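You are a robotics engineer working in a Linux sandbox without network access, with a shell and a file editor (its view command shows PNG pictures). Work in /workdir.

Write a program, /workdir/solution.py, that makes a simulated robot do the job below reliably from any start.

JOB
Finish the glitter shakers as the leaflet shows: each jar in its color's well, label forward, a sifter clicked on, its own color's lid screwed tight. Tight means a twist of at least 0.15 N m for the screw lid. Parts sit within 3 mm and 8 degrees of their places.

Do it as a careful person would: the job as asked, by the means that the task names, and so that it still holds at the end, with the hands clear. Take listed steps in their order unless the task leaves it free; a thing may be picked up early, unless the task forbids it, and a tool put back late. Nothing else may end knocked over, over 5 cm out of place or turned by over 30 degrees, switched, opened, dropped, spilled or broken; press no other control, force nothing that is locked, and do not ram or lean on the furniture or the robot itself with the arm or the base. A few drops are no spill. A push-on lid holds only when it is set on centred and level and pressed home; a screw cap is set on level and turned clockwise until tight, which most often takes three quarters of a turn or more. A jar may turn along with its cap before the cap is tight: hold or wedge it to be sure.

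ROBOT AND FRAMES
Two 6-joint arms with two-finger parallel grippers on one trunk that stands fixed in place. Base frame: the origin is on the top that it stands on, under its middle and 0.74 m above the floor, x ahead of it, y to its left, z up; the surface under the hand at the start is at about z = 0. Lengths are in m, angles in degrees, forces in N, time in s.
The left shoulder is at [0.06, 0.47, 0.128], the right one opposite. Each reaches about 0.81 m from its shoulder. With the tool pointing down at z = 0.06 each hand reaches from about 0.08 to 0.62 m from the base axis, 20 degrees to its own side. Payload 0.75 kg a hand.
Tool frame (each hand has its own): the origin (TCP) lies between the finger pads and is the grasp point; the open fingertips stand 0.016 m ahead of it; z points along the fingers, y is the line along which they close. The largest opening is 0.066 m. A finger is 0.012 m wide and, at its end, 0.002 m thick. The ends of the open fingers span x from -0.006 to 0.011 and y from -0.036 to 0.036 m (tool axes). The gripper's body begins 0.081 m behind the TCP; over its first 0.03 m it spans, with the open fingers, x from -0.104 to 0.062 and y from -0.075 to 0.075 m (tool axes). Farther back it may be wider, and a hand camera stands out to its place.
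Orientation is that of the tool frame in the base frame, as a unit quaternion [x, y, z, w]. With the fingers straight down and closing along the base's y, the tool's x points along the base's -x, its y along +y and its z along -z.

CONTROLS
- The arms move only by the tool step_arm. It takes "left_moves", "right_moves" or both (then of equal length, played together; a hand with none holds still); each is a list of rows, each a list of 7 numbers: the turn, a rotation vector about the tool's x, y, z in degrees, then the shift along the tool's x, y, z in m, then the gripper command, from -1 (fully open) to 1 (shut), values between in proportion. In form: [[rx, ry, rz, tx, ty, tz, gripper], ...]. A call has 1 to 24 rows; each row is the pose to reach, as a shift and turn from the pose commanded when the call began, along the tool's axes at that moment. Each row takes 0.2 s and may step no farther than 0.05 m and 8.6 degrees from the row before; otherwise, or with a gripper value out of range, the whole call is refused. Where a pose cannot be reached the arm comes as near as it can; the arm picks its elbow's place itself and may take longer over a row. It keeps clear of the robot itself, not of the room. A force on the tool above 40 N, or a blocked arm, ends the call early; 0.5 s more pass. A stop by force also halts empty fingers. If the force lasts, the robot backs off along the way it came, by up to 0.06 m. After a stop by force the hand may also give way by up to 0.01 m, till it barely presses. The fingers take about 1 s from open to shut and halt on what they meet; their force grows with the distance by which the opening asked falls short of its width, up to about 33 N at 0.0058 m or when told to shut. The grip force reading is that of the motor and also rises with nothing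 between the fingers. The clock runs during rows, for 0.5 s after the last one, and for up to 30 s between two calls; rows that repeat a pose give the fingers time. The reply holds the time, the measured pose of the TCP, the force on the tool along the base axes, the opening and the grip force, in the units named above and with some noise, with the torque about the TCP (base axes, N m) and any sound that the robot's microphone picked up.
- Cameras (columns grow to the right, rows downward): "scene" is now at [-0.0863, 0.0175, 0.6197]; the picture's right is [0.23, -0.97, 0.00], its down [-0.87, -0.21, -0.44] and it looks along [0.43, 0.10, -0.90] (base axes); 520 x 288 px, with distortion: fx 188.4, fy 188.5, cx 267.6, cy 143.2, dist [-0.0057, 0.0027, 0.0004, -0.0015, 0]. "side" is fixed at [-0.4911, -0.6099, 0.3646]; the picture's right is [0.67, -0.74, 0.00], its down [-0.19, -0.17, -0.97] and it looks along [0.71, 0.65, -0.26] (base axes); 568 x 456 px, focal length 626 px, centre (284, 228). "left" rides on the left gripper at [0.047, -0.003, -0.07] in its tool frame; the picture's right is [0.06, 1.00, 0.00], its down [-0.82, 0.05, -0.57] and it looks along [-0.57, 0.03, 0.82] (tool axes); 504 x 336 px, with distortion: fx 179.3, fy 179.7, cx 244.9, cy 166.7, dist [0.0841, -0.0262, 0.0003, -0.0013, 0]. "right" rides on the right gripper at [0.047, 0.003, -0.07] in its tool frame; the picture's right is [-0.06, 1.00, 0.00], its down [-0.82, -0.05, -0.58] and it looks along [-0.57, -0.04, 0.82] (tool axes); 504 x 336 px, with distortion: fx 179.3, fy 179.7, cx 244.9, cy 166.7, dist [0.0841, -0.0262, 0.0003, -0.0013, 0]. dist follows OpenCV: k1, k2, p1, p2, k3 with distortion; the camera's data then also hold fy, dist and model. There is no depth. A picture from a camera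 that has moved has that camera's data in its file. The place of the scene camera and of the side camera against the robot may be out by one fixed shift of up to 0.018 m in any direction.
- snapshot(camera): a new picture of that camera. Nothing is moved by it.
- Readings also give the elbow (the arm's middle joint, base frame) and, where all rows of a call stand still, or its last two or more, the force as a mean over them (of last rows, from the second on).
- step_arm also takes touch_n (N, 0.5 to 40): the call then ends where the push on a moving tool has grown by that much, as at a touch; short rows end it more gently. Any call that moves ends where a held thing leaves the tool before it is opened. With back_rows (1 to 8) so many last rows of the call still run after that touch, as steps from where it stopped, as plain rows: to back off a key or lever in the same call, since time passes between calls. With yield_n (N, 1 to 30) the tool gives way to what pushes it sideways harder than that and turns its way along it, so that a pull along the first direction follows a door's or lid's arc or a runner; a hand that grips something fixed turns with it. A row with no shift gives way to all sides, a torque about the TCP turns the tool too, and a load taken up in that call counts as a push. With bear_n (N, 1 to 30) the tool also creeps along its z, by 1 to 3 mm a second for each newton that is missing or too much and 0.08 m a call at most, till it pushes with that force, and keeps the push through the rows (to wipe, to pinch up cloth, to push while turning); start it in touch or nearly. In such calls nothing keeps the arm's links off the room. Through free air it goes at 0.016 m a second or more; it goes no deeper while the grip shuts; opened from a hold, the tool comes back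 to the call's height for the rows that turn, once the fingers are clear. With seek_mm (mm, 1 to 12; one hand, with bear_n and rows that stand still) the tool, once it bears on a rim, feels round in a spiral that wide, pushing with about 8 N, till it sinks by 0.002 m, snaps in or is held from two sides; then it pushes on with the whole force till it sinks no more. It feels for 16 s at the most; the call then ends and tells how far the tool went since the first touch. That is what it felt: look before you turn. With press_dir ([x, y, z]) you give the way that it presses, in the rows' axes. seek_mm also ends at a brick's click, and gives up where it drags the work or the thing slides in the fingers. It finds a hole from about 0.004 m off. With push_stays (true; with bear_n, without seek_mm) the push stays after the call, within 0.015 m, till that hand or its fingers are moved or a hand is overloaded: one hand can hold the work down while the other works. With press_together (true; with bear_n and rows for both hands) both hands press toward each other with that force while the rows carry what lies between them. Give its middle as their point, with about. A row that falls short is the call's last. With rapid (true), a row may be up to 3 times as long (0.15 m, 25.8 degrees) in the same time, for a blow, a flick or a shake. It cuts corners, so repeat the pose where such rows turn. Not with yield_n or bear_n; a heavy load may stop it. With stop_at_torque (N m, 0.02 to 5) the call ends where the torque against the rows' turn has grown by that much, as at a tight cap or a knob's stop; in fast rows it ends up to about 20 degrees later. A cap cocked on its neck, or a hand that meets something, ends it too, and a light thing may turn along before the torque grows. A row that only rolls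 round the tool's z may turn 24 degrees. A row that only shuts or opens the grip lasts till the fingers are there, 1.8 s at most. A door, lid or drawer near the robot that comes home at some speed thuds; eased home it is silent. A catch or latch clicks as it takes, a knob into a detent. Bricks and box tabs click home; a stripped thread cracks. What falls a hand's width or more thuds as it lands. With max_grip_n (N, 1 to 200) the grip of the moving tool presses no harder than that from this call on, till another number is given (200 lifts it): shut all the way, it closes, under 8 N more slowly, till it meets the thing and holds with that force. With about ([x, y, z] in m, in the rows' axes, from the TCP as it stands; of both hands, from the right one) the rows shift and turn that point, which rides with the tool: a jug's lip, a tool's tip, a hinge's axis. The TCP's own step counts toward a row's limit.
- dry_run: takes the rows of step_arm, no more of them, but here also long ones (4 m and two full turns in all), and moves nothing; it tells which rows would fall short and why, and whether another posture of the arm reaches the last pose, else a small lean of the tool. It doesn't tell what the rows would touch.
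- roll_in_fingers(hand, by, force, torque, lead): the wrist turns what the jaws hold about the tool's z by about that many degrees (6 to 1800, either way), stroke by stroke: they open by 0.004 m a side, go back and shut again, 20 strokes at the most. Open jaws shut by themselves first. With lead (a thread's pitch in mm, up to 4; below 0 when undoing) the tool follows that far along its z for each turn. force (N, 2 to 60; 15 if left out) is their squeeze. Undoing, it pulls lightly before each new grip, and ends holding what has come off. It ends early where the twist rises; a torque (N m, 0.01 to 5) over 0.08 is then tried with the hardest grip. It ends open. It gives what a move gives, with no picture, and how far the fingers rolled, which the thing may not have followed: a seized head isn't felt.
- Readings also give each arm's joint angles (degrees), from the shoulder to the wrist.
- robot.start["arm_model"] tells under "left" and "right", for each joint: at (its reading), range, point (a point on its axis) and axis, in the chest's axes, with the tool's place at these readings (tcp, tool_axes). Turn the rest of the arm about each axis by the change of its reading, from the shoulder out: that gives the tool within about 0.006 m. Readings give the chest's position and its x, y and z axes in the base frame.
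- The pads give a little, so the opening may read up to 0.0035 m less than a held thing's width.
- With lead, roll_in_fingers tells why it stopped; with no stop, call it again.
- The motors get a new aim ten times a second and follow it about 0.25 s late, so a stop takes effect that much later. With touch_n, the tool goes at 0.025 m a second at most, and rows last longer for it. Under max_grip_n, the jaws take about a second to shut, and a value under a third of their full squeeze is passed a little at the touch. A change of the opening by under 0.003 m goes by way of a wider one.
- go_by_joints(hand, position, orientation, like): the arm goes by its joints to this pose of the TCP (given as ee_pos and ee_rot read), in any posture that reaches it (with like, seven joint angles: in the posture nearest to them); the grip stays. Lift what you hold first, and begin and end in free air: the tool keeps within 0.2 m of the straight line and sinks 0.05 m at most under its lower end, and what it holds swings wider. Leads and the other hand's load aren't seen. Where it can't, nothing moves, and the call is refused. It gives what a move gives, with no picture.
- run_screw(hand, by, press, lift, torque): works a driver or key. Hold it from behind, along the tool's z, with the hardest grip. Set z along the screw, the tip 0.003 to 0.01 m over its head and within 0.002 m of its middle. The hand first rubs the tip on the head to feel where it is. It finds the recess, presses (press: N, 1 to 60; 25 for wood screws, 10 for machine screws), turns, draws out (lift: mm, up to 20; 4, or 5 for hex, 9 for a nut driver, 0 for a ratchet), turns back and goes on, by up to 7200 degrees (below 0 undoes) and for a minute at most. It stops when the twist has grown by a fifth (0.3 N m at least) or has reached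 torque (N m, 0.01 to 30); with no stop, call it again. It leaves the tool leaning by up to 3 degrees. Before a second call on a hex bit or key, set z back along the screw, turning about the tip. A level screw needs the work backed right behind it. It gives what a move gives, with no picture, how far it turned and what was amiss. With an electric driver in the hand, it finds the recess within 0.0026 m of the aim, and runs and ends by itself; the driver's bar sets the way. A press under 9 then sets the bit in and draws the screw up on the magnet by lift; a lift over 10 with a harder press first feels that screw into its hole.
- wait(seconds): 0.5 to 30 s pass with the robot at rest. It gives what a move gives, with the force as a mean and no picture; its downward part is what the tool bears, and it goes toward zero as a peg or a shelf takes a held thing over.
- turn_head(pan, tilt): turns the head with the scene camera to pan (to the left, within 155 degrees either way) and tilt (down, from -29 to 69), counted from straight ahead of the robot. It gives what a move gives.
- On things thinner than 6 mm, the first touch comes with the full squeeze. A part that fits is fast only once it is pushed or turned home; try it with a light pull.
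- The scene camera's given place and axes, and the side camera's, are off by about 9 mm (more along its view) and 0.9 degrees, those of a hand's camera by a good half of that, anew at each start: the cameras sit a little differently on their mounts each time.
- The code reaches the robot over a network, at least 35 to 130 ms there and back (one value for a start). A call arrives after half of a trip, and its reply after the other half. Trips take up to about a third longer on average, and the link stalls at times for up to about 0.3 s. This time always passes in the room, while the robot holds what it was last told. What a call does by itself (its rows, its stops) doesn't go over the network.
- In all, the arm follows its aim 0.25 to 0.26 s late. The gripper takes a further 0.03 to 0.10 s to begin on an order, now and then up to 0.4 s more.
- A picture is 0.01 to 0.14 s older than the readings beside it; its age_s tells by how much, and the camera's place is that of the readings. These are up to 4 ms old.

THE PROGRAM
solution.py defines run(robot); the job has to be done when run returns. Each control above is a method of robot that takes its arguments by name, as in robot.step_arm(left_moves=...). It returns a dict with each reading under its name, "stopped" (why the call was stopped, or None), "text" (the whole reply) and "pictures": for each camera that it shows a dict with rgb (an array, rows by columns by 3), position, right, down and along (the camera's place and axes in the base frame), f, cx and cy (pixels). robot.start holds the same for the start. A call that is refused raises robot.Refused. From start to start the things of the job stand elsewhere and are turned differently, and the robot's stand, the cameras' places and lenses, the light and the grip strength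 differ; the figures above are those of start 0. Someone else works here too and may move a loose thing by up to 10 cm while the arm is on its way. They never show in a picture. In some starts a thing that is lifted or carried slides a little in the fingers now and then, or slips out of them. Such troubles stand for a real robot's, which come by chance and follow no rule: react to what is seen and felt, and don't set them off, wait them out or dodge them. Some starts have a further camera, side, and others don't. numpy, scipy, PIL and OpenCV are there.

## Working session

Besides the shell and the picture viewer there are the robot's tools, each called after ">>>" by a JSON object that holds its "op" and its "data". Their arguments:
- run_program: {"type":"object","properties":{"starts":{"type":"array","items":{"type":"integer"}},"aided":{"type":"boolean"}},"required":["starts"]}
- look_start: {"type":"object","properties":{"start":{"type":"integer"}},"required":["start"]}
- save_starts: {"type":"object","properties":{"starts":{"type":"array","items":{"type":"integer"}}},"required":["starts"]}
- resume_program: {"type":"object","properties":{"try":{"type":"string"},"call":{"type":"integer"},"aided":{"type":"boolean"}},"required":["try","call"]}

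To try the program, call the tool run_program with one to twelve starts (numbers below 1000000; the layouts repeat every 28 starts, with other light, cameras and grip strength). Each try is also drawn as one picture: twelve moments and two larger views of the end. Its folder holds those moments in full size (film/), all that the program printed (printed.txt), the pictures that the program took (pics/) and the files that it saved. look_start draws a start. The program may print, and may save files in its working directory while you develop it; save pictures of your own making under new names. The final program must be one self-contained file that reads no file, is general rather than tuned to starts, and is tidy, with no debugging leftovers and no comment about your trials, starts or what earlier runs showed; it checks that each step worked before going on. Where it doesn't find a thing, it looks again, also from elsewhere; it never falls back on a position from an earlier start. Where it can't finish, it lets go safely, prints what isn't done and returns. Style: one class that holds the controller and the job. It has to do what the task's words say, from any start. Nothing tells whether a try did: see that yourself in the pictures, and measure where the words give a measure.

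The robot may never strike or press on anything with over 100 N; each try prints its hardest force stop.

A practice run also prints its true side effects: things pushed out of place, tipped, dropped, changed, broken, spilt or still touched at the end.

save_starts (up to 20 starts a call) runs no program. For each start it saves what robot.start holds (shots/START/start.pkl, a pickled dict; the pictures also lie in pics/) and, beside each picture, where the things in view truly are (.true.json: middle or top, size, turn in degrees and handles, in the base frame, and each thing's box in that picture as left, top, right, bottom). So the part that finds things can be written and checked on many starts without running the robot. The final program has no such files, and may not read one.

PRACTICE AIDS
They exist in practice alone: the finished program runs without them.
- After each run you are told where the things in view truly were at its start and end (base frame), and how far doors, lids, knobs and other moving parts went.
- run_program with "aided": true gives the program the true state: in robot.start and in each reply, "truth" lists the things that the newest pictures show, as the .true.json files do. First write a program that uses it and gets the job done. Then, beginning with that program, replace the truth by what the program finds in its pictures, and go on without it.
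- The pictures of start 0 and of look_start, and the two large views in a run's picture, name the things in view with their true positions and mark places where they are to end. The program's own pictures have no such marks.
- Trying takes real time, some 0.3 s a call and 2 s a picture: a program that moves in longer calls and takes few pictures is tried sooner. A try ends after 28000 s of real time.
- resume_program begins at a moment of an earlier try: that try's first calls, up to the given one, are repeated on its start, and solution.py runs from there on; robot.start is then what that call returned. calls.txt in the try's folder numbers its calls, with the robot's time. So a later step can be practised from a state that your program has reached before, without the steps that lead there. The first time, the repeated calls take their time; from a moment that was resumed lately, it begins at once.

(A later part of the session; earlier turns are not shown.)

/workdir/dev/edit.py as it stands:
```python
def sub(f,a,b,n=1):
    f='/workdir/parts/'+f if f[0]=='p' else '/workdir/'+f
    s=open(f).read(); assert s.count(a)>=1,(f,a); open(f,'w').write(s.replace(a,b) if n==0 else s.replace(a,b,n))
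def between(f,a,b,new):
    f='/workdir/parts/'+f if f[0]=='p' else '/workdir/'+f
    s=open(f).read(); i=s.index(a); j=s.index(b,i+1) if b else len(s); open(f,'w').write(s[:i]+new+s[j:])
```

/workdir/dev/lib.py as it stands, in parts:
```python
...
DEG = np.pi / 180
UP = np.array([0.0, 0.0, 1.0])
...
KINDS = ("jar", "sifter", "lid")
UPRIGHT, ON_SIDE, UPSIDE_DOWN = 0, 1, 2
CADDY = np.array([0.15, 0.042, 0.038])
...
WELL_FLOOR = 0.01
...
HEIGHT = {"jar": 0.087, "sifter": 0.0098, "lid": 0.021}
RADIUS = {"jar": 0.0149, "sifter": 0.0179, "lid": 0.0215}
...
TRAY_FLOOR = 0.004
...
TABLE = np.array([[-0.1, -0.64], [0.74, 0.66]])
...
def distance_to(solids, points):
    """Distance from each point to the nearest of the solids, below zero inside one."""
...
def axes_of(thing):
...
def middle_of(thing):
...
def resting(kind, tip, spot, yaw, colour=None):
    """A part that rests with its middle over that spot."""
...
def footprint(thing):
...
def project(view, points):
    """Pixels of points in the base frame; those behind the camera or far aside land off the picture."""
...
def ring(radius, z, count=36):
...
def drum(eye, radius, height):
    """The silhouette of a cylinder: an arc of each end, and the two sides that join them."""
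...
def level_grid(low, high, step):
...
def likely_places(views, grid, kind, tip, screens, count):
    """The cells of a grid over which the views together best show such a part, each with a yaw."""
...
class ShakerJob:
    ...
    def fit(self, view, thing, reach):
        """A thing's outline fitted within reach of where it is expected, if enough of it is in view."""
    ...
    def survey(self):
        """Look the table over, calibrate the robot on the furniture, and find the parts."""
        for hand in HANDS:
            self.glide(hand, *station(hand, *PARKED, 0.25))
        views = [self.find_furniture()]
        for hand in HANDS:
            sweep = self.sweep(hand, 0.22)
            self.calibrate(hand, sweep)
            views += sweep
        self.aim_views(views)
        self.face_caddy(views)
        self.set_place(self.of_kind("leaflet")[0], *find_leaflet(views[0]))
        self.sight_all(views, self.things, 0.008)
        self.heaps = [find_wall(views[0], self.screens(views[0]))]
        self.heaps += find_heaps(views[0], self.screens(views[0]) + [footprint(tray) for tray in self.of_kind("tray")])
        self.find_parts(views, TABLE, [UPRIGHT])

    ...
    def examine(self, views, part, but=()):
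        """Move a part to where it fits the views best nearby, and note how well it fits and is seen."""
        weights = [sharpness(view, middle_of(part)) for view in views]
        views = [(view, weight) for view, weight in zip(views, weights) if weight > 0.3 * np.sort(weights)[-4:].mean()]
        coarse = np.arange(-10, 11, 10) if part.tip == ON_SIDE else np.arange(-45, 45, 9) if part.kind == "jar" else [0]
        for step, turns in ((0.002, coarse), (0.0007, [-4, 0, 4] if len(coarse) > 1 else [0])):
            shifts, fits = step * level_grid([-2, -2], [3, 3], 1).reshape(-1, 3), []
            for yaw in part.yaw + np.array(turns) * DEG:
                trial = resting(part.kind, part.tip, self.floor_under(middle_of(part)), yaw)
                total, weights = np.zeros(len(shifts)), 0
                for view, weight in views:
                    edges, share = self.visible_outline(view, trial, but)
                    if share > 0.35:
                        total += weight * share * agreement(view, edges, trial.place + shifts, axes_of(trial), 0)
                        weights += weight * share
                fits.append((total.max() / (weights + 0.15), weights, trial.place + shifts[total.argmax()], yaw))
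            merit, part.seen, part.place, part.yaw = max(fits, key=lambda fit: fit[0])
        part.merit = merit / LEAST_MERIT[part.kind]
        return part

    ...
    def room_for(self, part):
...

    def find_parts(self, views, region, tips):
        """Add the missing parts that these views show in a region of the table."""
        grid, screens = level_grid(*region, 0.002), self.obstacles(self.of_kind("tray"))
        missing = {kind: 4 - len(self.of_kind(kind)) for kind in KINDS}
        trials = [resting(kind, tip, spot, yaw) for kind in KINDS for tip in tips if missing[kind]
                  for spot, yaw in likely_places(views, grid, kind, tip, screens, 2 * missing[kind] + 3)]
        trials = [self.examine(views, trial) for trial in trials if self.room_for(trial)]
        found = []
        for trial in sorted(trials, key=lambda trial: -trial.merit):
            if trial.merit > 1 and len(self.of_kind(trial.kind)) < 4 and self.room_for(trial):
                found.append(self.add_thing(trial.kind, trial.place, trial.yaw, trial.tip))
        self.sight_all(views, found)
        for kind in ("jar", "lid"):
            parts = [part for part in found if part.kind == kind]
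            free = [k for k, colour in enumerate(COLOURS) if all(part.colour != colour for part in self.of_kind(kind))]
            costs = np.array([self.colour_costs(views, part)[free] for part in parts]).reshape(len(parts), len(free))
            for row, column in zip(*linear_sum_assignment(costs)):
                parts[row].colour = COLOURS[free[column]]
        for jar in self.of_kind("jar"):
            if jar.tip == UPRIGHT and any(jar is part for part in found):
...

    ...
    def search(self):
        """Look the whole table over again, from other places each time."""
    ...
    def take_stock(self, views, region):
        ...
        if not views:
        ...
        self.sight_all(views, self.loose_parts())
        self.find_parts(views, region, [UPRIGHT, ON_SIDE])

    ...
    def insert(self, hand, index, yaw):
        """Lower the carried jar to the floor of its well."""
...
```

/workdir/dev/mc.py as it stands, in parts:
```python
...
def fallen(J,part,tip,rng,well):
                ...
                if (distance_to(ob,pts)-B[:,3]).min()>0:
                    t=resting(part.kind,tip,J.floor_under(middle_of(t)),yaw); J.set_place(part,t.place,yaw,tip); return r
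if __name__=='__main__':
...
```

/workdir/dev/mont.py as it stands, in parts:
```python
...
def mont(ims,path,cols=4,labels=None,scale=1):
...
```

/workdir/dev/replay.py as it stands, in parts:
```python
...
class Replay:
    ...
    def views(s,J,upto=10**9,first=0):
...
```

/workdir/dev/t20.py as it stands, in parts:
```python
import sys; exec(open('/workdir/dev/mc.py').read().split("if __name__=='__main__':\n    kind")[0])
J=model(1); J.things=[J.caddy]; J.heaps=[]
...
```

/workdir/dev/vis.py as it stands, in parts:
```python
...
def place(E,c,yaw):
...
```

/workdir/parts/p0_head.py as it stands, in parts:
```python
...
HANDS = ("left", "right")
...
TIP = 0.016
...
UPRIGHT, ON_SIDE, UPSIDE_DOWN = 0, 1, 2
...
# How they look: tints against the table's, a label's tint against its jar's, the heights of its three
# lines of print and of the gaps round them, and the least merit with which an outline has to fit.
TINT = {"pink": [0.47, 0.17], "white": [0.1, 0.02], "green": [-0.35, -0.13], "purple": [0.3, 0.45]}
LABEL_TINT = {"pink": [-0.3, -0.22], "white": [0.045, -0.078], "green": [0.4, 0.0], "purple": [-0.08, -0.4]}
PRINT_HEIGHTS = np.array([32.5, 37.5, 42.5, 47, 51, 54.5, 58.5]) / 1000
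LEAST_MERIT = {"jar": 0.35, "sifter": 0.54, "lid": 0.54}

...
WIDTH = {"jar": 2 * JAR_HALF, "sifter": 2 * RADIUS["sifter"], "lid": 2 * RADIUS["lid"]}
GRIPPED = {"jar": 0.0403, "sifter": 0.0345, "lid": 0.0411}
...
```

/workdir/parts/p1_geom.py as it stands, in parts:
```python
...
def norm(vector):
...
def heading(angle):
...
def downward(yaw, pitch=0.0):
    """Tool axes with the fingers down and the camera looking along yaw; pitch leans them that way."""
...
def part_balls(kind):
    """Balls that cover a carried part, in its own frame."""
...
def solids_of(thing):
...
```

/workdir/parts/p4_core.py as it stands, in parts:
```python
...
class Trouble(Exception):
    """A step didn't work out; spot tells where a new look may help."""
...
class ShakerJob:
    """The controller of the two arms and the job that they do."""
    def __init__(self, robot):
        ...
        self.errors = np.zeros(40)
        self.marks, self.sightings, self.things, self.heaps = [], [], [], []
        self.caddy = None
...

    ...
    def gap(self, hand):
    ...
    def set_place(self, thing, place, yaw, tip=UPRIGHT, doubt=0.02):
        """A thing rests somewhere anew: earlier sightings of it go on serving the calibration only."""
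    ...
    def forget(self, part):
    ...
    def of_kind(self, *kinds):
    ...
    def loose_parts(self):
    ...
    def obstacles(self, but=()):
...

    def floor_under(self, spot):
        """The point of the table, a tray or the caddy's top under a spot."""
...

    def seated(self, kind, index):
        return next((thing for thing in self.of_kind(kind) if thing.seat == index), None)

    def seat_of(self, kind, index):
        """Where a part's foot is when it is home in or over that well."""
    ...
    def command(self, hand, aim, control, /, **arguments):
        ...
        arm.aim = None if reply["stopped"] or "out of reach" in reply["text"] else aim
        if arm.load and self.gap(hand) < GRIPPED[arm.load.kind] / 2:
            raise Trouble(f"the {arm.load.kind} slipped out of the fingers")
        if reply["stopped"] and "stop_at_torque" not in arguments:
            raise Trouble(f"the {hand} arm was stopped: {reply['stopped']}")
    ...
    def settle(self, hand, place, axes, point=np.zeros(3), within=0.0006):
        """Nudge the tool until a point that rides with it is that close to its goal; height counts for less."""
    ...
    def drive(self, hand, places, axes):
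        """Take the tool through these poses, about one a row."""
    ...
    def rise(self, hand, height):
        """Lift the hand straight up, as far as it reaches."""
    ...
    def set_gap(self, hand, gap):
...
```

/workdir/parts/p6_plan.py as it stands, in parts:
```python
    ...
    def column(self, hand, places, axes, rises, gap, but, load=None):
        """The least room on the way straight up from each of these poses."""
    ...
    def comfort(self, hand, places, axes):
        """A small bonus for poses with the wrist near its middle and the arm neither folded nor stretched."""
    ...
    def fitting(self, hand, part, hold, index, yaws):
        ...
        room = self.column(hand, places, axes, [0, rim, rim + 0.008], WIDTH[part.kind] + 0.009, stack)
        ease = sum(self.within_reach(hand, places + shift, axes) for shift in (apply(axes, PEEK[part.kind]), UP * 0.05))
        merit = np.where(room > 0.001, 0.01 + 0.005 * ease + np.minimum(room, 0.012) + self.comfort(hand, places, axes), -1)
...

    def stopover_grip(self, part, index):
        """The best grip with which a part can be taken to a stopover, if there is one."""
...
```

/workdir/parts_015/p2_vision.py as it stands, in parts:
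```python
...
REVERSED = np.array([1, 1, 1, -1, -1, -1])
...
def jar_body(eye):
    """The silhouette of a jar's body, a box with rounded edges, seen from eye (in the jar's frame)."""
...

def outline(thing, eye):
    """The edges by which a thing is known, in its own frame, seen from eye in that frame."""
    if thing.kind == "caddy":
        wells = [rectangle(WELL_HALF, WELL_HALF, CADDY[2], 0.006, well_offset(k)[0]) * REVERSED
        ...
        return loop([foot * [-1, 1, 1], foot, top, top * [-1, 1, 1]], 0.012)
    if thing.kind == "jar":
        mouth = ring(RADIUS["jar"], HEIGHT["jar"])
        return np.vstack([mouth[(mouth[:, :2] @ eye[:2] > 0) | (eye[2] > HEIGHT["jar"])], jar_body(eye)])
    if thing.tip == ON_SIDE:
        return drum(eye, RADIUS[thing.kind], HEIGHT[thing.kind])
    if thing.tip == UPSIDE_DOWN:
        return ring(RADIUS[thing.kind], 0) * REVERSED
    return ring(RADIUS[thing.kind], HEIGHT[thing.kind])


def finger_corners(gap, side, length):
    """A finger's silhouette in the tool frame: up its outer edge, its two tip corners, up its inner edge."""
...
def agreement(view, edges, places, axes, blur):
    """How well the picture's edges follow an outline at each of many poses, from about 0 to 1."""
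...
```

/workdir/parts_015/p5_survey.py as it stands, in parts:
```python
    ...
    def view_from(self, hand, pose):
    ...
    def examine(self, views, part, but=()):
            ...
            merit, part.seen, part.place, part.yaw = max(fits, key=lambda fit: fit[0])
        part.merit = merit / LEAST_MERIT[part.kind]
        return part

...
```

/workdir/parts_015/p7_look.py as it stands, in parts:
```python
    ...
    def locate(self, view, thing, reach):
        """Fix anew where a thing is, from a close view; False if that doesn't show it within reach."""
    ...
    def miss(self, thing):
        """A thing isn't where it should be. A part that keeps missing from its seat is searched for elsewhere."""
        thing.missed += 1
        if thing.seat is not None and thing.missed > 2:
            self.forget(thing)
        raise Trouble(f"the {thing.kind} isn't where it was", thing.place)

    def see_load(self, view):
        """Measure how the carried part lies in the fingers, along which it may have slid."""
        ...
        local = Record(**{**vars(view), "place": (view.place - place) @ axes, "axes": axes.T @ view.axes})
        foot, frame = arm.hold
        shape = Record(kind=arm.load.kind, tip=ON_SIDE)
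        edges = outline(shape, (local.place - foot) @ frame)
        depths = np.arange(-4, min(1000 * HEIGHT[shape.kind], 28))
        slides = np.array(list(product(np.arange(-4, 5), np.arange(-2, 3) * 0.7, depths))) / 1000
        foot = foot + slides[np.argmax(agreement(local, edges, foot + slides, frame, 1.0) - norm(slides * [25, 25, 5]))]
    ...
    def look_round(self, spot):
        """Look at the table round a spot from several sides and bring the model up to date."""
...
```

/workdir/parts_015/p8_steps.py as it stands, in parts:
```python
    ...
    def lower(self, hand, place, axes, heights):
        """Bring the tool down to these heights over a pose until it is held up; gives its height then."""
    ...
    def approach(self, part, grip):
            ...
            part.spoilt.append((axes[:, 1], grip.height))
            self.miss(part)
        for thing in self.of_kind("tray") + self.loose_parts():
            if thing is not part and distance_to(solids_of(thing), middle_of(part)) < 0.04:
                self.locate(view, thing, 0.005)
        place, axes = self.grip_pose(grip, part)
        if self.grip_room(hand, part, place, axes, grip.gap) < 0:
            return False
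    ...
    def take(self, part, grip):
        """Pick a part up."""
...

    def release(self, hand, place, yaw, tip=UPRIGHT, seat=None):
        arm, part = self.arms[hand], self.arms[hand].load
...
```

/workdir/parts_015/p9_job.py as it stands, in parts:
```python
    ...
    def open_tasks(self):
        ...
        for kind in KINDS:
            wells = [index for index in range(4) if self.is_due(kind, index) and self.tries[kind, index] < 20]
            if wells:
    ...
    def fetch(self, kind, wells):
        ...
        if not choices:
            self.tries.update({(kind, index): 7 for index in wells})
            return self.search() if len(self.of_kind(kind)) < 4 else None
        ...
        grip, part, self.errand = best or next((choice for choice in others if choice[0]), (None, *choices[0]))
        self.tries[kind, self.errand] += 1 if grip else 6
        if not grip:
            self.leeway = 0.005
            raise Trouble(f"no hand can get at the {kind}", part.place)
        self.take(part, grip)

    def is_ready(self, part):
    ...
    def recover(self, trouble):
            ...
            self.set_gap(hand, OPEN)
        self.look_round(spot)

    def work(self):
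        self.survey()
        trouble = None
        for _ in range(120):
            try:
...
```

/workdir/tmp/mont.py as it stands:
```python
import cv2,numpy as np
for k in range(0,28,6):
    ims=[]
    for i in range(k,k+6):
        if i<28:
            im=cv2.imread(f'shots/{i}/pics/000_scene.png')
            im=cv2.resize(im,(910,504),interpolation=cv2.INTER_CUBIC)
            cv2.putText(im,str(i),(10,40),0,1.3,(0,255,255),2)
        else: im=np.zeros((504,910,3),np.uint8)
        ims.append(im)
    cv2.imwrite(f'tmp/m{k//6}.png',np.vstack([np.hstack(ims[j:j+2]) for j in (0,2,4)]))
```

```bash
cd /workdir; export OMP_NUM_THREADS=1; grep -n "floor_under" parts/*.py dev/*.py | cut -c1-150; python3 - <<'E'
exec(open('dev/edit.py').read())
between('p4_core.py','    def floor_under','    def seated','''    def floor_under(self, part):
        """The point under a part's middle on which it rests: of the table, a tray, the caddy's top or a well."""
        spot = middle_of(part) * [1, 1, 0]
        under = [thing.kind for thing in self.of_kind("tray", "caddy") if distance_to([footprint(thing)], spot) < 0]
        if "caddy" in under:
            return spot + UP * (WELL_FLOOR if part.place[2] < 0.018 else CADDY[2])
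        return spot + UP * (TRAY_FLOOR if under else 0)

''')
sub('p5_survey.py','self.floor_under(middle_of(part))','self.floor_under(part)')
between('p5_survey.py','    def find_parts','        found = []','''    def candidates(self, views, region, fallen):
        """The missing parts as they may be in a region: upright on the table or, if fallen, lying or on the caddy too."""
        grids, screens = [level_grid(*region, 0.002)], self.obstacles(self.of_kind("tray"))
        if fallen:
            half = np.abs(axes_of(self.caddy)[:2, :2]) @ CADDY[:2] + 0.05
            grids.append(level_grid(self.caddy.place[:2] - half, self.caddy.place[:2] + half, 0.002) + UP * CADDY[2])
        for kind in KINDS:
            missing = 4 - len(self.of_kind(kind))
            for grid, tip in product(grids, (UPRIGHT, ON_SIDE) if fallen else (UPRIGHT,)) if missing else ():
                for spot, yaw in likely_places(views, grid, kind, tip, screens, 2 * missing + 3):
                    yield resting(kind, tip, spot, yaw)
        if fallen and len(self.of_kind("jar")) < 4:
            yield from (resting("jar", UPRIGHT, self.seat_of("jar", index), self.caddy.yaw) for index in range(4))

    def find_parts(self, views, region, fallen):
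        """Add the missing parts that these views show in a region of the table."""
        trials = [self.examine(views, trial) for trial in self.candidates(views, region, fallen) if self.room_for(trial)]
''')
sub('p5_survey.py','self.find_parts(views, TABLE, [UPRIGHT])','self.find_parts(views, TABLE, fallen=False)')
sub('p7_look.py','self.find_parts(views, region, [UPRIGHT, ON_SIDE])','self.find_parts(views, region, fallen=True)')
sub('dev/mc.py','J.floor_under(middle_of(t))','J.floor_under(t)')
E
python3 dev/build.py
cat > dev/refind.py <<'E'
"""RUN N: repeat the part search on the views before state N and print the candidates."""
import sys,re,glob,time; sys.path.insert(0,'/workdir/dev')
from lib import *; from replay import *
def load(run,n):
    R=Replay(run); J=ShakerJob(R); J.come_to_rest=lambda h:None; txt=open(R.run+'/out.txt').read()
    vars(J).update(pickle.load(open(R.run+'/state%04d.pkl'%n,'rb'))); k=int(re.search(r'#%d \d+s   stock (\d+)'%n,txt)[1])
    first=[i for i in R.files if i<n][-k]; V=R.views(J,n,first); tr=re.search(r'#%d \d+s   truth (.*)'%n,txt)
    return J,V,tr and eval(tr[1])
if __name__=='__main__':
  for run,n,*drop in (a.split(':') for a in sys.argv[1:]):
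    J,V,tr=load(run,int(n)); print(run,n,len(V),tr)
    for p in J.loose_parts():
        if p.tip==ON_SIDE: J.forget(p)
    c=np.mean([v.place for v in V],0)[:2]; t0=time.process_time()
    T=[J.examine(V,t) for t in J.candidates(V,TABLE if len(V)>5 else np.clip(c+np.array([[-.25],[.25]]),*TABLE),True) if J.room_for(t)]
    for t in sorted(T,key=lambda t:-t.merit)[:4]: print('    ',t.kind,t.tip,middle_of(t).round(3),'merit %.2f seen %.2f'%(t.merit,t.seen),J.room_for(t))
    print('    %.0fs'%(time.process_time()-t0))
E
(python3 dev/refind.py 015_start194:191 015_start194:239 015_start171:961 015_start169:838 015_start171:1429 015_start173:920 015_start172:902 015_start173:562 015_start168:319 015_start172:307 015_start173:365 > tmp/r1.txt 2>&1 & python3 dev/refind.py 015_start174:556 015_start171:1096 015_start169:1184 015_start194:567 > tmp/r2.txt 2>&1; wait); cat tmp/r1.txt tmp/r2.txt | cut -c1-200
```

```text
parts/p4_core.py:133:    def floor_under(self, spot):
parts/p5_survey.py:139:                trial = resting(part.kind, part.tip, self.floor_under(middle_of(part)), yaw)
dev/drops.py:25:                r = resting(part.kind, UPSIDE_DOWN, s.floor_under(part.place), 0.0); s.set_place(part, r.place, 0.0, UPSIDE_DOWN, 0.00
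dev/lib.py:857:    def floor_under(self, spot):
dev/lib.py:1260:                trial = resting(part.kind, part.tip, self.floor_under(middle_of(part)), yaw)
dev/mc.py:12:                    t=resting(part.kind,tip,J.floor_under(middle_of(t)),yaw); J.set_place(part,t.place,yaw,tip); return r
015_start194 191 4 []
     jar 0 [ 0.336 -0.109  0.081] merit 1.99 seen 3.67 True
     jar 0 [ 0.315 -0.269  0.048] merit 0.95 seen 0.88 True
     jar 1 [0.335 0.025 0.058] merit 0.74 seen 2.00 True
     jar 1 [0.335 0.045 0.058] merit 0.66 seen 1.30 True
    4s
015_start194 239 4 []
     jar 0 [ 0.336 -0.11   0.081] merit 1.89 seen 1.10 True
     jar 1 [ 0.334 -0.096  0.058] merit 1.16 seen 1.61 True
     jar 0 [ 0.344 -0.136  0.054] merit 0.94 seen 0.38 True
     jar 1 [ 0.336 -0.114  0.058] merit 0.86 seen 1.20 True
    3s
015_start171 961 4 [('ter', [0.195, 0.094, 0.017], 90)]
     sifter 1 [0.192 0.097 0.018] merit 0.88 seen 4.00 True
     sifter 0 [0.195 0.098 0.005] merit 0.71 seen 4.00 True
     sifter 0 [ 0.231 -0.145  0.009] merit 0.52 seen 0.87 True
     sifter 1 [ 0.387 -0.108  0.018] merit 0.25 seen 0.29 True
    2s
015_start169 838 4 [('ter', [0.082, -0.121, 0.018], 90)]
     lid 0 [ 0.363 -0.258  0.014] merit 0.72 seen 0.26 True
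     sifter 1 [0.282 0.008 0.022] merit 0.68 seen 1.12 True
     sifter 0 [ 0.085 -0.114  0.005] merit 0.57 seen 2.44 True
     sifter 1 [0.212 0.03  0.056] merit 0.46 seen 2.10 False
    3s
015_start171 1429 4 [('lid', [0.105, 0.36, 0.021], 90), ('ter', [0.195, 0.094, 0.017], 90)]
     sifter 1 [0.192 0.097 0.018] merit 0.90 seen 3.60 True
     lid 1 [0.289 0.307 0.026] merit 0.64 seen 0.58 True
     sifter 0 [0.199 0.099 0.005] merit 0.63 seen 3.68 True
     sifter 1 [0.286 0.258 0.022] merit 0.60 seen 1.00 True
    3s
015_start173 920 4 [('jar', [0.362, 0.082, 0.021], 90), ('lid', [0.145, -0.087, 0.022], 90), ('ter', [0.47, 0.061, 0.016], 50)]
     jar 0 [0.268 0.057 0.081] merit 1.75 seen 0.81 False
     jar 1 [0.367 0.085 0.02 ] merit 1.41 seen 1.46 True
     lid 1 [ 0.148 -0.085  0.022] merit 1.36 seen 3.82 True
     jar 0 [ 0.238 -0.174  0.048] merit 1.21 seen 1.00 True
    7s
015_start172 902 4 [('ter', [0.138, -0.097, 0.018], 90)]
     sifter 1 [ 0.141 -0.097  0.018] merit 1.02 seen 4.00 True
     sifter 1 [ 0.221 -0.031  0.056] merit 0.83 seen 2.29 False
     sifter 1 [0.029 0.05  0.018] merit 0.61 seen 1.42 True
     sifter 0 [ 0.237 -0.152  0.009] merit 0.59 seen 3.52 True
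    2s
015_start173 562 4 [('jar', [0.362, 0.082, 0.021], 90), ('ter', [0.47, 0.061, 0.016], 50)]
     jar 1 [0.365 0.085 0.02 ] merit 1.93 seen 3.40 True
     jar 1 [0.366 0.104 0.02 ] merit 1.48 seen 3.86 True
     jar 1 [0.364 0.071 0.02 ] merit 1.00 seen 3.23 True
     jar 0 [ 0.202 -0.062  0.044] merit 0.98 seen 1.14 True
    5s
015_start168 319 4 [('jar', [0.279, -0.024, 0.021], 90)]
     jar 1 [ 0.282 -0.025  0.02 ] merit 1.48 seen 3.00 True
     jar 0 [0.347 0.03  0.054] merit 1.18 seen 0.81 True
     jar 1 [ 0.361 -0.005  0.058] merit 1.03 seen 1.94 True
     jar 1 [ 0.279 -0.017  0.02 ] merit 0.95 seen 3.38 True
    4s
015_start172 307 4 [('jar', [0.346, 0.287, 0.025], 90), ('jar', [0.212, 0.276, 0.021], 90)]
     jar 1 [0.35  0.286 0.024] merit 2.25 seen 3.08 True
     jar 1 [0.216 0.276 0.02 ] merit 1.81 seen 1.82 True
     jar 1 [0.36  0.271 0.024] merit 1.56 seen 3.68 True
     jar 1 [0.221 0.292 0.02 ] merit 1.32 seen 1.92 True
    4s
015_start173 365 4 [('jar', [0.362, 0.082, 0.021], 90)]
     jar 1 [0.365 0.085 0.02 ] merit 1.85 seen 3.56 True
     jar 1 [0.366 0.103 0.02 ] merit 1.48 seen 3.90 True
     jar 1 [0.281 0.04  0.058] merit 1.17 seen 0.61 False
     jar 0 [ 0.203 -0.062  0.044] merit 0.73 seen 1.47 True
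    5s
Traceback (most recent call last):
  File "/workdir/dev/refind.py", line 11, in <module>
    J,V,tr=load(run,int(n)); print(run,n,len(V),tr)
           ~~~~^^^^^^^^^^^^
  File "/workdir/dev/refind.py", line 6, in load
    vars(J).update(pickle.load(open(R.run+'/state%04d.pkl'%n,'rb'))); k=int(re.search(r'#%d \d+s   stock (\d+)'%n,txt)[1])
                                                                            ~~~~~~~~~~~~~~~~~~~~~~~~~~~~~~~~~~~~~~~~~~^^^
TypeError: 'NoneType' object is not subscriptable
```

```bash
cd /workdir; export OMP_NUM_THREADS=1; cat > dev/t22.py <<'E'
import sys; sys.path.insert(0,'/workdir/dev')
import lib, refind
from refind import *
old=lib.outline
def full(thing,eye):
    if thing.kind in('sifter','lid') and thing.tip==1:
        R,H=RADIUS[thing.kind],HEIGHT[thing.kind]; e=[drum(eye,R,H)]
        for z,beyond in((0,eye[2]<-.015),(H,eye[2]>H+.015)):
            if beyond: r=ring(R,z); e.append(r[r[:,:2]@eye[:2]>R**2])
        return np.vstack(e)
    return old(thing,eye)
for run,n,kind,c in (('171',961,'sifter',[.195,.094]),('169',838,'sifter',[.082,-.121]),('173',920,'lid',[.145,-.087]),('172',902,'sifter',[.138,-.097]),('172',922,'sifter',[.138,-.097]),('171',1096,'sifter',[.195,.094]),('171',2034,'lid',[.105,.36])):
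    J,V,tr=load('015_start'+run,n)
    for p in J.loose_parts():
        if p.tip==ON_SIDE: J.forget(p)
    for name,f in(('old',old),('full',full)):
        lib.outline=f
        T=[J.examine(V,resting(kind,1,np.r_[c,0]+[.002,0,0],y*DEG)) for y in range(0,180,20)]; t=max(T,key=lambda t:t.merit)
        print(run,n,kind,name,middle_of(t).round(4),'yaw %.0f merit %.2f seen %.1f'%(t.yaw/DEG,t.merit,t.seen),[ '%.2f'%f.merit for f in (J.fit(v,t,.004) for v in V[:4]) if f])
E
python3 dev/t22.py; python3 - <<'E'
import sys; sys.path.insert(0,'dev')
from refind import *
from mont import mont
ims=[]
for run,n,c in (('171',961,[.195,.094,.018]),('169',838,[.082,-.121,.018]),('173',920,[.145,-.087,.022]),('172',902,[.138,-.097,.018])):
    J,V,tr=load('015_start'+run,n)
    for v in V:
        u=np.clip(project(v,np.array(c)),0,600).astype(int)+100; im=np.pad(v.smooth.astype(np.uint8),((100,400),(100,400),(0,0)))[u[1]-28:u[1]+28,u[0]-28:u[0]+28]
        ims.append(cv2.resize(im,None,fx=3,fy=3,interpolation=cv2.INTER_CUBIC))
mont(ims,'tmp/a.png',8)
E
```

```text
171 961 sifter old [0.1923 0.0967 0.0179] yaw 60 merit 0.88 seen 4.0 ['0.66', '0.61', '0.62', '0.73']
171 961 sifter full [0.1923 0.0967 0.0179] yaw 60 merit 1.01 seen 4.0 ['0.61', '0.70', '0.73', '0.76']
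169 838 sifter old [ 0.0827 -0.119   0.0179] yaw 16 merit 0.98 seen 2.0 ['0.64', '0.64']
169 838 sifter full [ 0.0827 -0.119   0.0179] yaw 16 merit 1.07 seen 2.0 ['0.72', '0.64']
173 920 lid old [ 0.1477 -0.085   0.0215] yaw 166 merit 1.37 seen 3.8 ['0.78', '0.93', '0.80', '0.85']
173 920 lid full [ 0.1477 -0.085   0.0215] yaw 164 merit 1.32 seen 3.9 ['0.79', '0.94', '0.80', '0.79']
172 902 sifter old [ 0.1407 -0.097   0.0179] yaw 156 merit 1.02 seen 4.0 ['0.73', '0.71', '0.87', '0.51']
172 902 sifter full [ 0.1407 -0.097   0.0179] yaw 156 merit 1.09 seen 4.0 ['0.73', '0.77', '0.87', '0.57']
172 922 sifter old [ 0.14   -0.0977  0.0179] yaw 156 merit 0.95 seen 4.0 ['0.70', '0.67', '0.76', '0.60']
172 922 sifter full [ 0.14   -0.0977  0.0179] yaw 156 merit 1.02 seen 4.0 ['0.70', '0.76', '0.76', '0.61']
171 1096 sifter old [0.1923 0.0967 0.0179] yaw 60 merit 0.80 seen 4.1 ['0.62', '0.82', '0.85']
171 1096 sifter full [0.1923 0.0967 0.0179] yaw 60 merit 0.98 seen 4.1 ['0.65', '0.78', '0.86']
171 2034 lid old [0.1023 0.3647 0.0215] yaw 4 merit 1.31 seen 3.3 ['0.82']
171 2034 lid full [0.1023 0.3647 0.0215] yaw 4 merit 1.26 seen 3.3 ['0.79']
```

View /workdir/tmp/a.png

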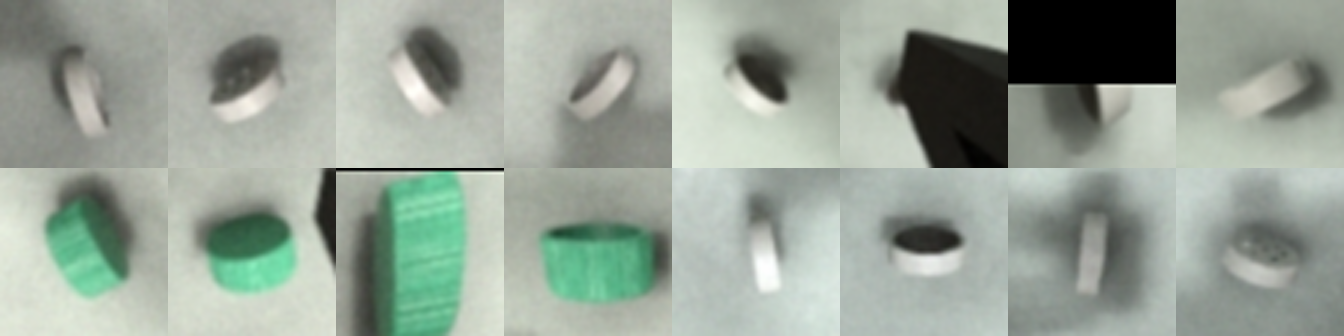

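```bash
cd /workdir; export OMP_NUM_THREADS=1; grep -h -A1 -E "TAKE jar..@1" runs/015_*/out.txt | grep -v "^--" | cut -c1-120; grep -h -E "TAKE jar" -A1 runs/01[45]_*/out.txt | grep locate | awk '{print $4,$5,$6}' | sort -k3 -g | head -8
python3 - <<'E'
exec(open('dev/edit.py').read())
between('p2_vision.py','def outline(thing','    if thing.kind == "caddy":','''def silhouette(kind, eye):
    """A part's silhouette in its own frame, seen from eye in that frame; of a jar, with its mouth."""
    if kind != "jar":
        return drum(eye, RADIUS[kind], HEIGHT[kind])
    mouth = ring(RADIUS["jar"], HEIGHT["jar"])
    return np.vstack([mouth[(mouth[:, :2] @ eye[:2] > 0) | (eye[2] > HEIGHT["jar"])], jar_body(eye)])


def outline(thing, eye):
    """The edges by which a thing is known, in its own frame, seen from eye in that frame."""
''')
between('p2_vision.py','''    if thing.kind == "jar":
        mouth''','def finger_corners','''    if thing.kind == "jar":
        return silhouette("jar", eye)
    radius, height = RADIUS[thing.kind], HEIGHT[thing.kind]
    if thing.tip == ON_SIDE:
        face = ring(radius, height if eye[2] > 0 else 0)
        crease = (face[:, :2] @ eye[:2] > radius**2) & (abs(eye[2] - height / 2) > 0.02)
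        return np.vstack([silhouette(thing.kind, eye), face[crease]])
    return ring(radius, height) if thing.tip == UPRIGHT else ring(radius, 0) * REVERSED


''')
sub('p7_look.py','''        foot, frame = arm.hold
        shape = Record(kind=arm.load.kind, tip=ON_SIDE)
        edges = outline(shape, (local.place - foot) @ frame)
        depths = np.arange(-4, min(1000 * HEIGHT[shape.kind], 28))
''','''        kind, (foot, frame) = arm.load.kind, arm.hold
        edges = silhouette(kind, (local.place - foot) @ frame)
        depths = np.arange(-4, min(1000 * HEIGHT[kind], 28))
''')
sub('p7_look.py','edges = outline(shape, (local.place - foot) @ frame)','edges = silhouette(kind, (local.place - foot) @ frame)')
sub('p5_survey.py','''        part.merit = merit / LEAST_MERIT[part.kind]
''','''        doubts = sum(kind == part.kind and tip == part.tip and norm(place - part.place) < 0.015 for kind, tip, place in self.misses)
        part.merit = merit / LEAST_MERIT[part.kind][part.tip % 2] * 0.8**doubts
''')
sub('p0_head.py','LEAST_MERIT = {"jar": 0.35, "sifter": 0.54, "lid": 0.54}','LEAST_MERIT = {"jar": (0.35, 0.4), "sifter": (0.54, 0.44), "lid": (0.54, 0.5)}')
sub('p0_head.py','and the least merit with which an outline has to fit.','and the least merit with which an outline has to fit\n# when the part stands or lies.')
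sub('p4_core.py','self.marks, self.sightings, self.things, self.heaps = [], [], [], []','self.marks, self.sightings, self.things, self.heaps, self.misses = [], [], [], [], []')
sub('p7_look.py','''        thing.missed += 1
''','''        thing.missed += 1
        self.misses.append((thing.kind, thing.tip, thing.place))
''')
sub('p7_look.py','''    def see_load(self''','''    def is_wrong_way_up(self, view, part):
        """Whether a close view belies which end of a sifter or lid is up: the open one shows the inner edge of its wall."""
        if part.kind == "jar" or part.tip == ON_SIDE:
            return False
        top = middle_of(part) + UP * HEIGHT[part.kind] / 2
        hollow = agreement(view, ring(RADIUS[part.kind] - 0.0026, 0), top, np.eye(3), 0)
        return hollow > 0.38 if part.tip == UPRIGHT else hollow < 0.2

    def see_load(self''')
sub('p8_steps.py','''            self.miss(part)
        for thing in''','''            self.miss(part)
        if self.is_wrong_way_up(view, part):
            over = resting(part.kind, UPSIDE_DOWN - part.tip, self.floor_under(part), part.yaw)
            self.set_place(part, over.place, over.yaw, over.tip, 0.003)
            return False
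        for thing in''')
sub('p6_plan.py','''        ease = sum(''','''        strays = [body for other in self.loose_parts() if other is not part for body in solids_of(other)]
        if distance_to(strays, self.seat_of("jar", index) + UP * 0.045) < 0.024:
            return yaws[0], -1
        ease = sum(''')
sub('p6_plan.py','''    def stopover_grip(self''','''    def drag_for(self, part):
        """A hand, its pose with the shut fingertips on top of a part, and a short shift toward the most room."""
        balls, shifts = part_balls(part.kind), 0.035 * heading(np.arange(16) * np.pi / 8)
        points = balls[:, :3] @ axes_of(part).T + part.place
        room = (distance_to(self.obstacles([part]), points + shifts[:, None]) - balls[:, 3]).min(-1)
        shift = shifts[np.argmax(np.minimum(room, 0.04) - 0.1 * norm(part.place + shifts - [0.25, 0, 0]))]
        top = middle_of(part) + UP * (WIDTH if part.tip == ON_SIDE else HEIGHT)[part.kind] / 2
        axes = downward(*np.array(list(product(np.arange(24) * np.pi / 12, np.array([0, 20, -20]) * DEG))).T)
        places, options = top - axes @ [0.004, 0, TIP], []
        for hand in HANDS:
            room = np.min([self.column(hand, places + way, axes, [0, 0.04], 0, [part]) for way in (0, shift)], axis=0)
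            merit = np.minimum(room, 0.01) + self.comfort(hand, places, axes) - 0.02 * axes[:, 2, 2]
            options += [(merit[k], hand, places[k], axes[k], shift) for k in np.flatnonzero(room > 0)]
        return max(options, key=lambda option: option[0])[1:] if options else None

    def stopover_grip(self''')
sub('p8_steps.py','''    def release(self''','''    def drag(self, part, hand, place, axes, shift):
        """Draw a part out of a corner with the shut fingertips on its top."""
        before = part.place
        self.locate(self.view_from(hand, (place + UP * 0.04, axes)), part, 0.012)
        place = place + (part.place - before) * [1, 1, 0]
        self.set_gap(hand, 0)
        self.settle(hand, place + UP * 0.015, axes, within=0.001)
        if self.lower(hand, place, axes, [0.005, -0.004]) < 0.005:
            self.drive(hand, place - UP * 0.004 + np.outer(np.linspace(0.1, 1, 10), shift), np.tile(axes, (10, 1, 1)))
            self.set_place(part, part.place + shift, part.yaw, part.tip)
        self.rise(hand, 0.04)

    def release(self''')
sub('p9_job.py','''        self.tries[kind, self.errand] += 1 if grip else 6
        if not grip:
            self.leeway = 0.005
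            raise Trouble(f"no hand can get at the {kind}", part.place)
        self.take(part, grip)
''','''        self.tries[kind, self.errand] += 1 if grip else 3
        if grip:
            return self.take(part, grip)
        drag = self.drag_for(part) if self.leeway else None
        self.leeway = 0.005
        if drag:
            self.drag(part, *drag)
        raise Trouble(f"no hand could get at the {kind}", part.place)
''')
sub('p9_job.py','''        if arm.load and self.gap(hand) < GRIPPED[arm.load.kind] / 2:
            self.forget(arm.load)
''','''        known = len(self.things)
        if arm.load and self.gap(hand) < GRIPPED[arm.load.kind] / 2:
            self.forget(arm.load)
''')
sub('p9_job.py','''        self.look_round(spot)
''','''        self.look_round(spot)
        if len(self.things) < known and not arm.load:
            self.search()
''')
sub('p9_job.py','self.tries[kind, index] < 20','self.tries[kind, index] < 30')
sub('p9_job.py','{(kind, index): 7 for','{(kind, index): 10 for')
sub('p9_job.py','range(120)','range(160)')
E
python3 dev/build.py; sed -n 1,200p parts/p9_job.py | grep -n "tries"
```

```text
#373 475s TAKE jarwh@1 right for 1 gap 48 h 54.0 pitch 48 [267.44  16.25  19.79]
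#381 495s   locate jarwh@1 True 0.70 [ 0.05 -0.26  0.9 ] z 20.7
#340 429s TAKE jarwh@1 left for 1 gap 58 h 54.0 pitch 48 [185.36 124.4   19.55]
#345 436s   locate jarwh@1 True 0.80 [3.54 0.85 1.82] z 21.4
#307 394s TAKE jarwh@1 left for 1 gap 58 h 54.0 pitch 55 [374.75 250.99  23.6 ]
#311 401s   locate jarwh@1 True 0.89 [-0.22 -0.73  0.89] z 24.5
#379 477s TAKE jarpu@1 left for 3 gap 58 h 54.0 pitch 35 [230.39 316.55  20.57]
#385 488s   locate jarpu@1 True 0.83 [ 0.27 -0.94  0.9 ] z 21.5
jarwh False 0.53
jarpu False 0.57
jarwh True 0.59
jarwh True 0.60
jargr True 0.61
jarpu True 0.62
jarpu True 0.62
jarwh True 0.62
13:            wells = [index for index in range(4) if self.is_due(kind, index) and self.tries[kind, index] < 30]
25:            self.tries.update({(kind, index): 10 for index in wells})
27:        fewest = min(len(part.spoilt) + self.tries[kind, index] // 6 for part, index in choices)
28:        choices = [(part, index) for part, index in choices if len(part.spoilt) + self.tries[kind, index] // 6 == fewest]
37:        self.tries[kind, self.errand] += 1 if grip else 3
52:        self.tries[part.kind, index] += 1
56:                or self.tries[part.kind, index] % 7 == 0):
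```

```bash
cd /workdir; export OMP_NUM_THREADS=1; python3 - <<'E'
exec(open('dev/edit.py').read())
sub('p9_job.py','''            self.tries.update({(kind, index): 10 for index in wells})
''','''            self.tries.update({(kind, index): 10 for index in wells})
            self.misses = []
''')
E
grep -E "locate (jar|sif|lid).* False" -B1 -A5 runs/01[345]_*/out.txt | grep -E "TAKE|False|stock|DELIVER|load" | grep -v "tra False" | cut -c1-230 | head -50
```

```text
runs/014_start166/out.txt-#182 256s TAKE jarpu right for 3 gap 58 h 54.0 pitch 0 [ 99.28 -11.29  -0.37]
runs/014_start166/out.txt:#190 277s   locate jarpu False 0.57 [0. 0. 0.] z -0.4
runs/014_start166/out.txt-#210 305s   stock 4 jargr(452,233) jarpi(468,9) jarpu(99,-11) sif(263,-288) lidpi(342,-281) lidgr(319,-371) sif(215,44) sif(434,-153) lidwh(64,-313) sif(215,-520) lidpu(93,-205)
runs/014_start166/out.txt-#210 305s TAKE jarpi left for 0 gap 58 h 54.0 pitch 18 [468.06   9.31  -0.89]
runs/015_start169/out.txt:#546 680s   locate lidgr False 0.10 [0. 0. 0.] z 4.4
runs/015_start169/out.txt-#560 693s DELIVER 3
runs/015_start169/out.txt-#564 699s   load  [-0.29 -0.05  0.32]
runs/015_start172/out.txt-#507 637s TAKE sif right for 0 gap 54 h 2.5 pitch 0 [ 143.71 -149.86   -0.3 ]
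runs/015_start172/out.txt:#511 644s   locate sif False 0.29 [0. 0. 0.] z -0.3
runs/015_start173/out.txt-#856 1085s TAKE lidgr right for 2 gap 61 h 5.0 pitch 0 [ 141.22 -119.29   -0.8 ]
runs/015_start173/out.txt:#863 1100s   locate lidgr False 0.38 [0. 0. 0.] z -0.8
runs/015_start174/out.txt-#866 1099s   load  [-0.17  0.3  -1.37]
runs/015_start174/out.txt:#866 1099s   locate jarpu False 0.42 [0. 0. 0.] z 10.0
runs/015_start174/out.txt:#866 1099s   locate jarpu False 0.36 [0. 0. 0.] z 10.0
runs/015_start174/out.txt-#870 1103s   load  [ 0.1   0.05 -0.07]
runs/015_start174/out.txt:#870 1103s   locate jarpu False 0.36 [0. 0. 0.] z 10.0
runs/015_start174/out.txt:#870 1103s   locate jarpu False 0.32 [0. 0. 0.] z 10.1
runs/015_start174/out.txt-#886 1127s   stock 4 lidwh(332,-372) sif(251,-463) lidgr(554,-392) lidpu(465,-172) lidpi(208,-161) jarwh@1(449,-204) sif@2(322,-212)
runs/015_start174/out.txt-#889 1134s   load  [-0.14 -0.09  0.06]
runs/015_start174/out.txt:#889 1134s   locate jarpu False 0.41 [0. 0. 0.] z 10.0
runs/015_start174/out.txt:#889 1134s   locate jarpu False 0.40 [0. 0. 0.] z 10.0
runs/015_start174/out.txt-#894 1139s   load  [ 0.15  0.05 -0.14]
runs/015_start174/out.txt:#894 1139s   locate jarpu False 0.36 [0. 0. 0.] z 10.0
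runs/015_start174/out.txt:#894 1139s   locate jarpu False 0.32 [0. 0. 0.] z 10.1
runs/015_start174/out.txt-#909 1162s   stock 4 lidwh(332,-373) sif(251,-463) lidgr(554,-392) lidpu(465,-171) lidpi(208,-162) jarwh@1(449,-204) sif@2(322,-212)
runs/015_start174/out.txt-#912 1168s   load  [-0.2  -0.05  0.17]
runs/015_start174/out.txt:#912 1168s   locate jarpu False 0.37 [0. 0. 0.] z 10.0
runs/015_start174/out.txt:#912 1168s   locate jarpu False 0.31 [0. 0. 0.] z 10.0
runs/015_start174/out.txt-#916 1172s   load  [ 0.06  0.01 -0.14]
runs/015_start174/out.txt:#916 1172s   locate jarpu False 0.29 [0. 0. 0.] z 10.0
runs/015_start174/out.txt:#916 1172s   locate jarpu False 0.34 [0. 0. 0.] z 10.0
runs/015_start174/out.txt:#948 1220s   locate jarpu False 0.38 [0. 0. 0.] z 0.0
runs/015_start175/out.txt-#853 1039s TAKE sif right for 0 gap 54 h 2.5 pitch 18 [  95.22 -289.41   -0.38]
runs/015_start175/out.txt:#858 1051s   locate sif False 0.30 [0. 0. 0.] z -0.4
runs/015_start175/out.txt-#877 1075s   stock 4 lidwh(471,-279) lidpu(302,-313) lidgr(91,-89) lidpi(15,-211) sif(4,-324)
runs/015_start188/out.txt-#186 252s TAKE jarwh left for 1 gap 58 h 54.0 pitch 0 [411.77 171.33   0.07]
runs/015_start188/out.txt:#191 260s   locate jarwh False 0.53 [0. 0. 0.] z 0.1
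runs/015_start194/out.txt-#1517 1963s   load  [-0.43  0.27  0.33]
runs/015_start194/out.txt:#1517 1963s   locate sif False 0.23 [0. 0. 0.] z 89.0
runs/015_start194/out.txt-#1517 1963s   locate cad False 0.20 [0. 0. 0.] z 0.0
runs/015_start194/out.txt:#1517 1963s   locate sif False 0.32 [0. 0. 0.] z 89.0
runs/015_start194/out.txt-#1521 1967s   load  [-0.   -0.11  0.02]
runs/015_start194/out.txt:#1521 1967s   locate sif False 0.30 [0. 0. 0.] z 89.0
runs/015_start194/out.txt-#1521 1967s   locate cad False 0.24 [0. 0. 0.] z 0.0
runs/015_start194/out.txt:#1521 1967s   locate sif False 0.30 [0. 0. 0.] z 89.0
runs/015_start194/out.txt-#1537 1990s   locate cad False 0.18 [0. 0. 0.] z 0.0
runs/015_start194/out.txt-#1537 1990s   locate cad False 0.37 [0. 0. 0.] z 0.0
runs/015_start194/out.txt-#1571 2031s   load  [0.23 0.25 0.53]
runs/015_start194/out.txt:#1571 2031s   locate sif False 0.29 [0. 0. 0.] z 89.0
runs/015_start194/out.txt-#1571 2031s   locate cad False 0.24 [0. 0. 0.] z 0.0
```

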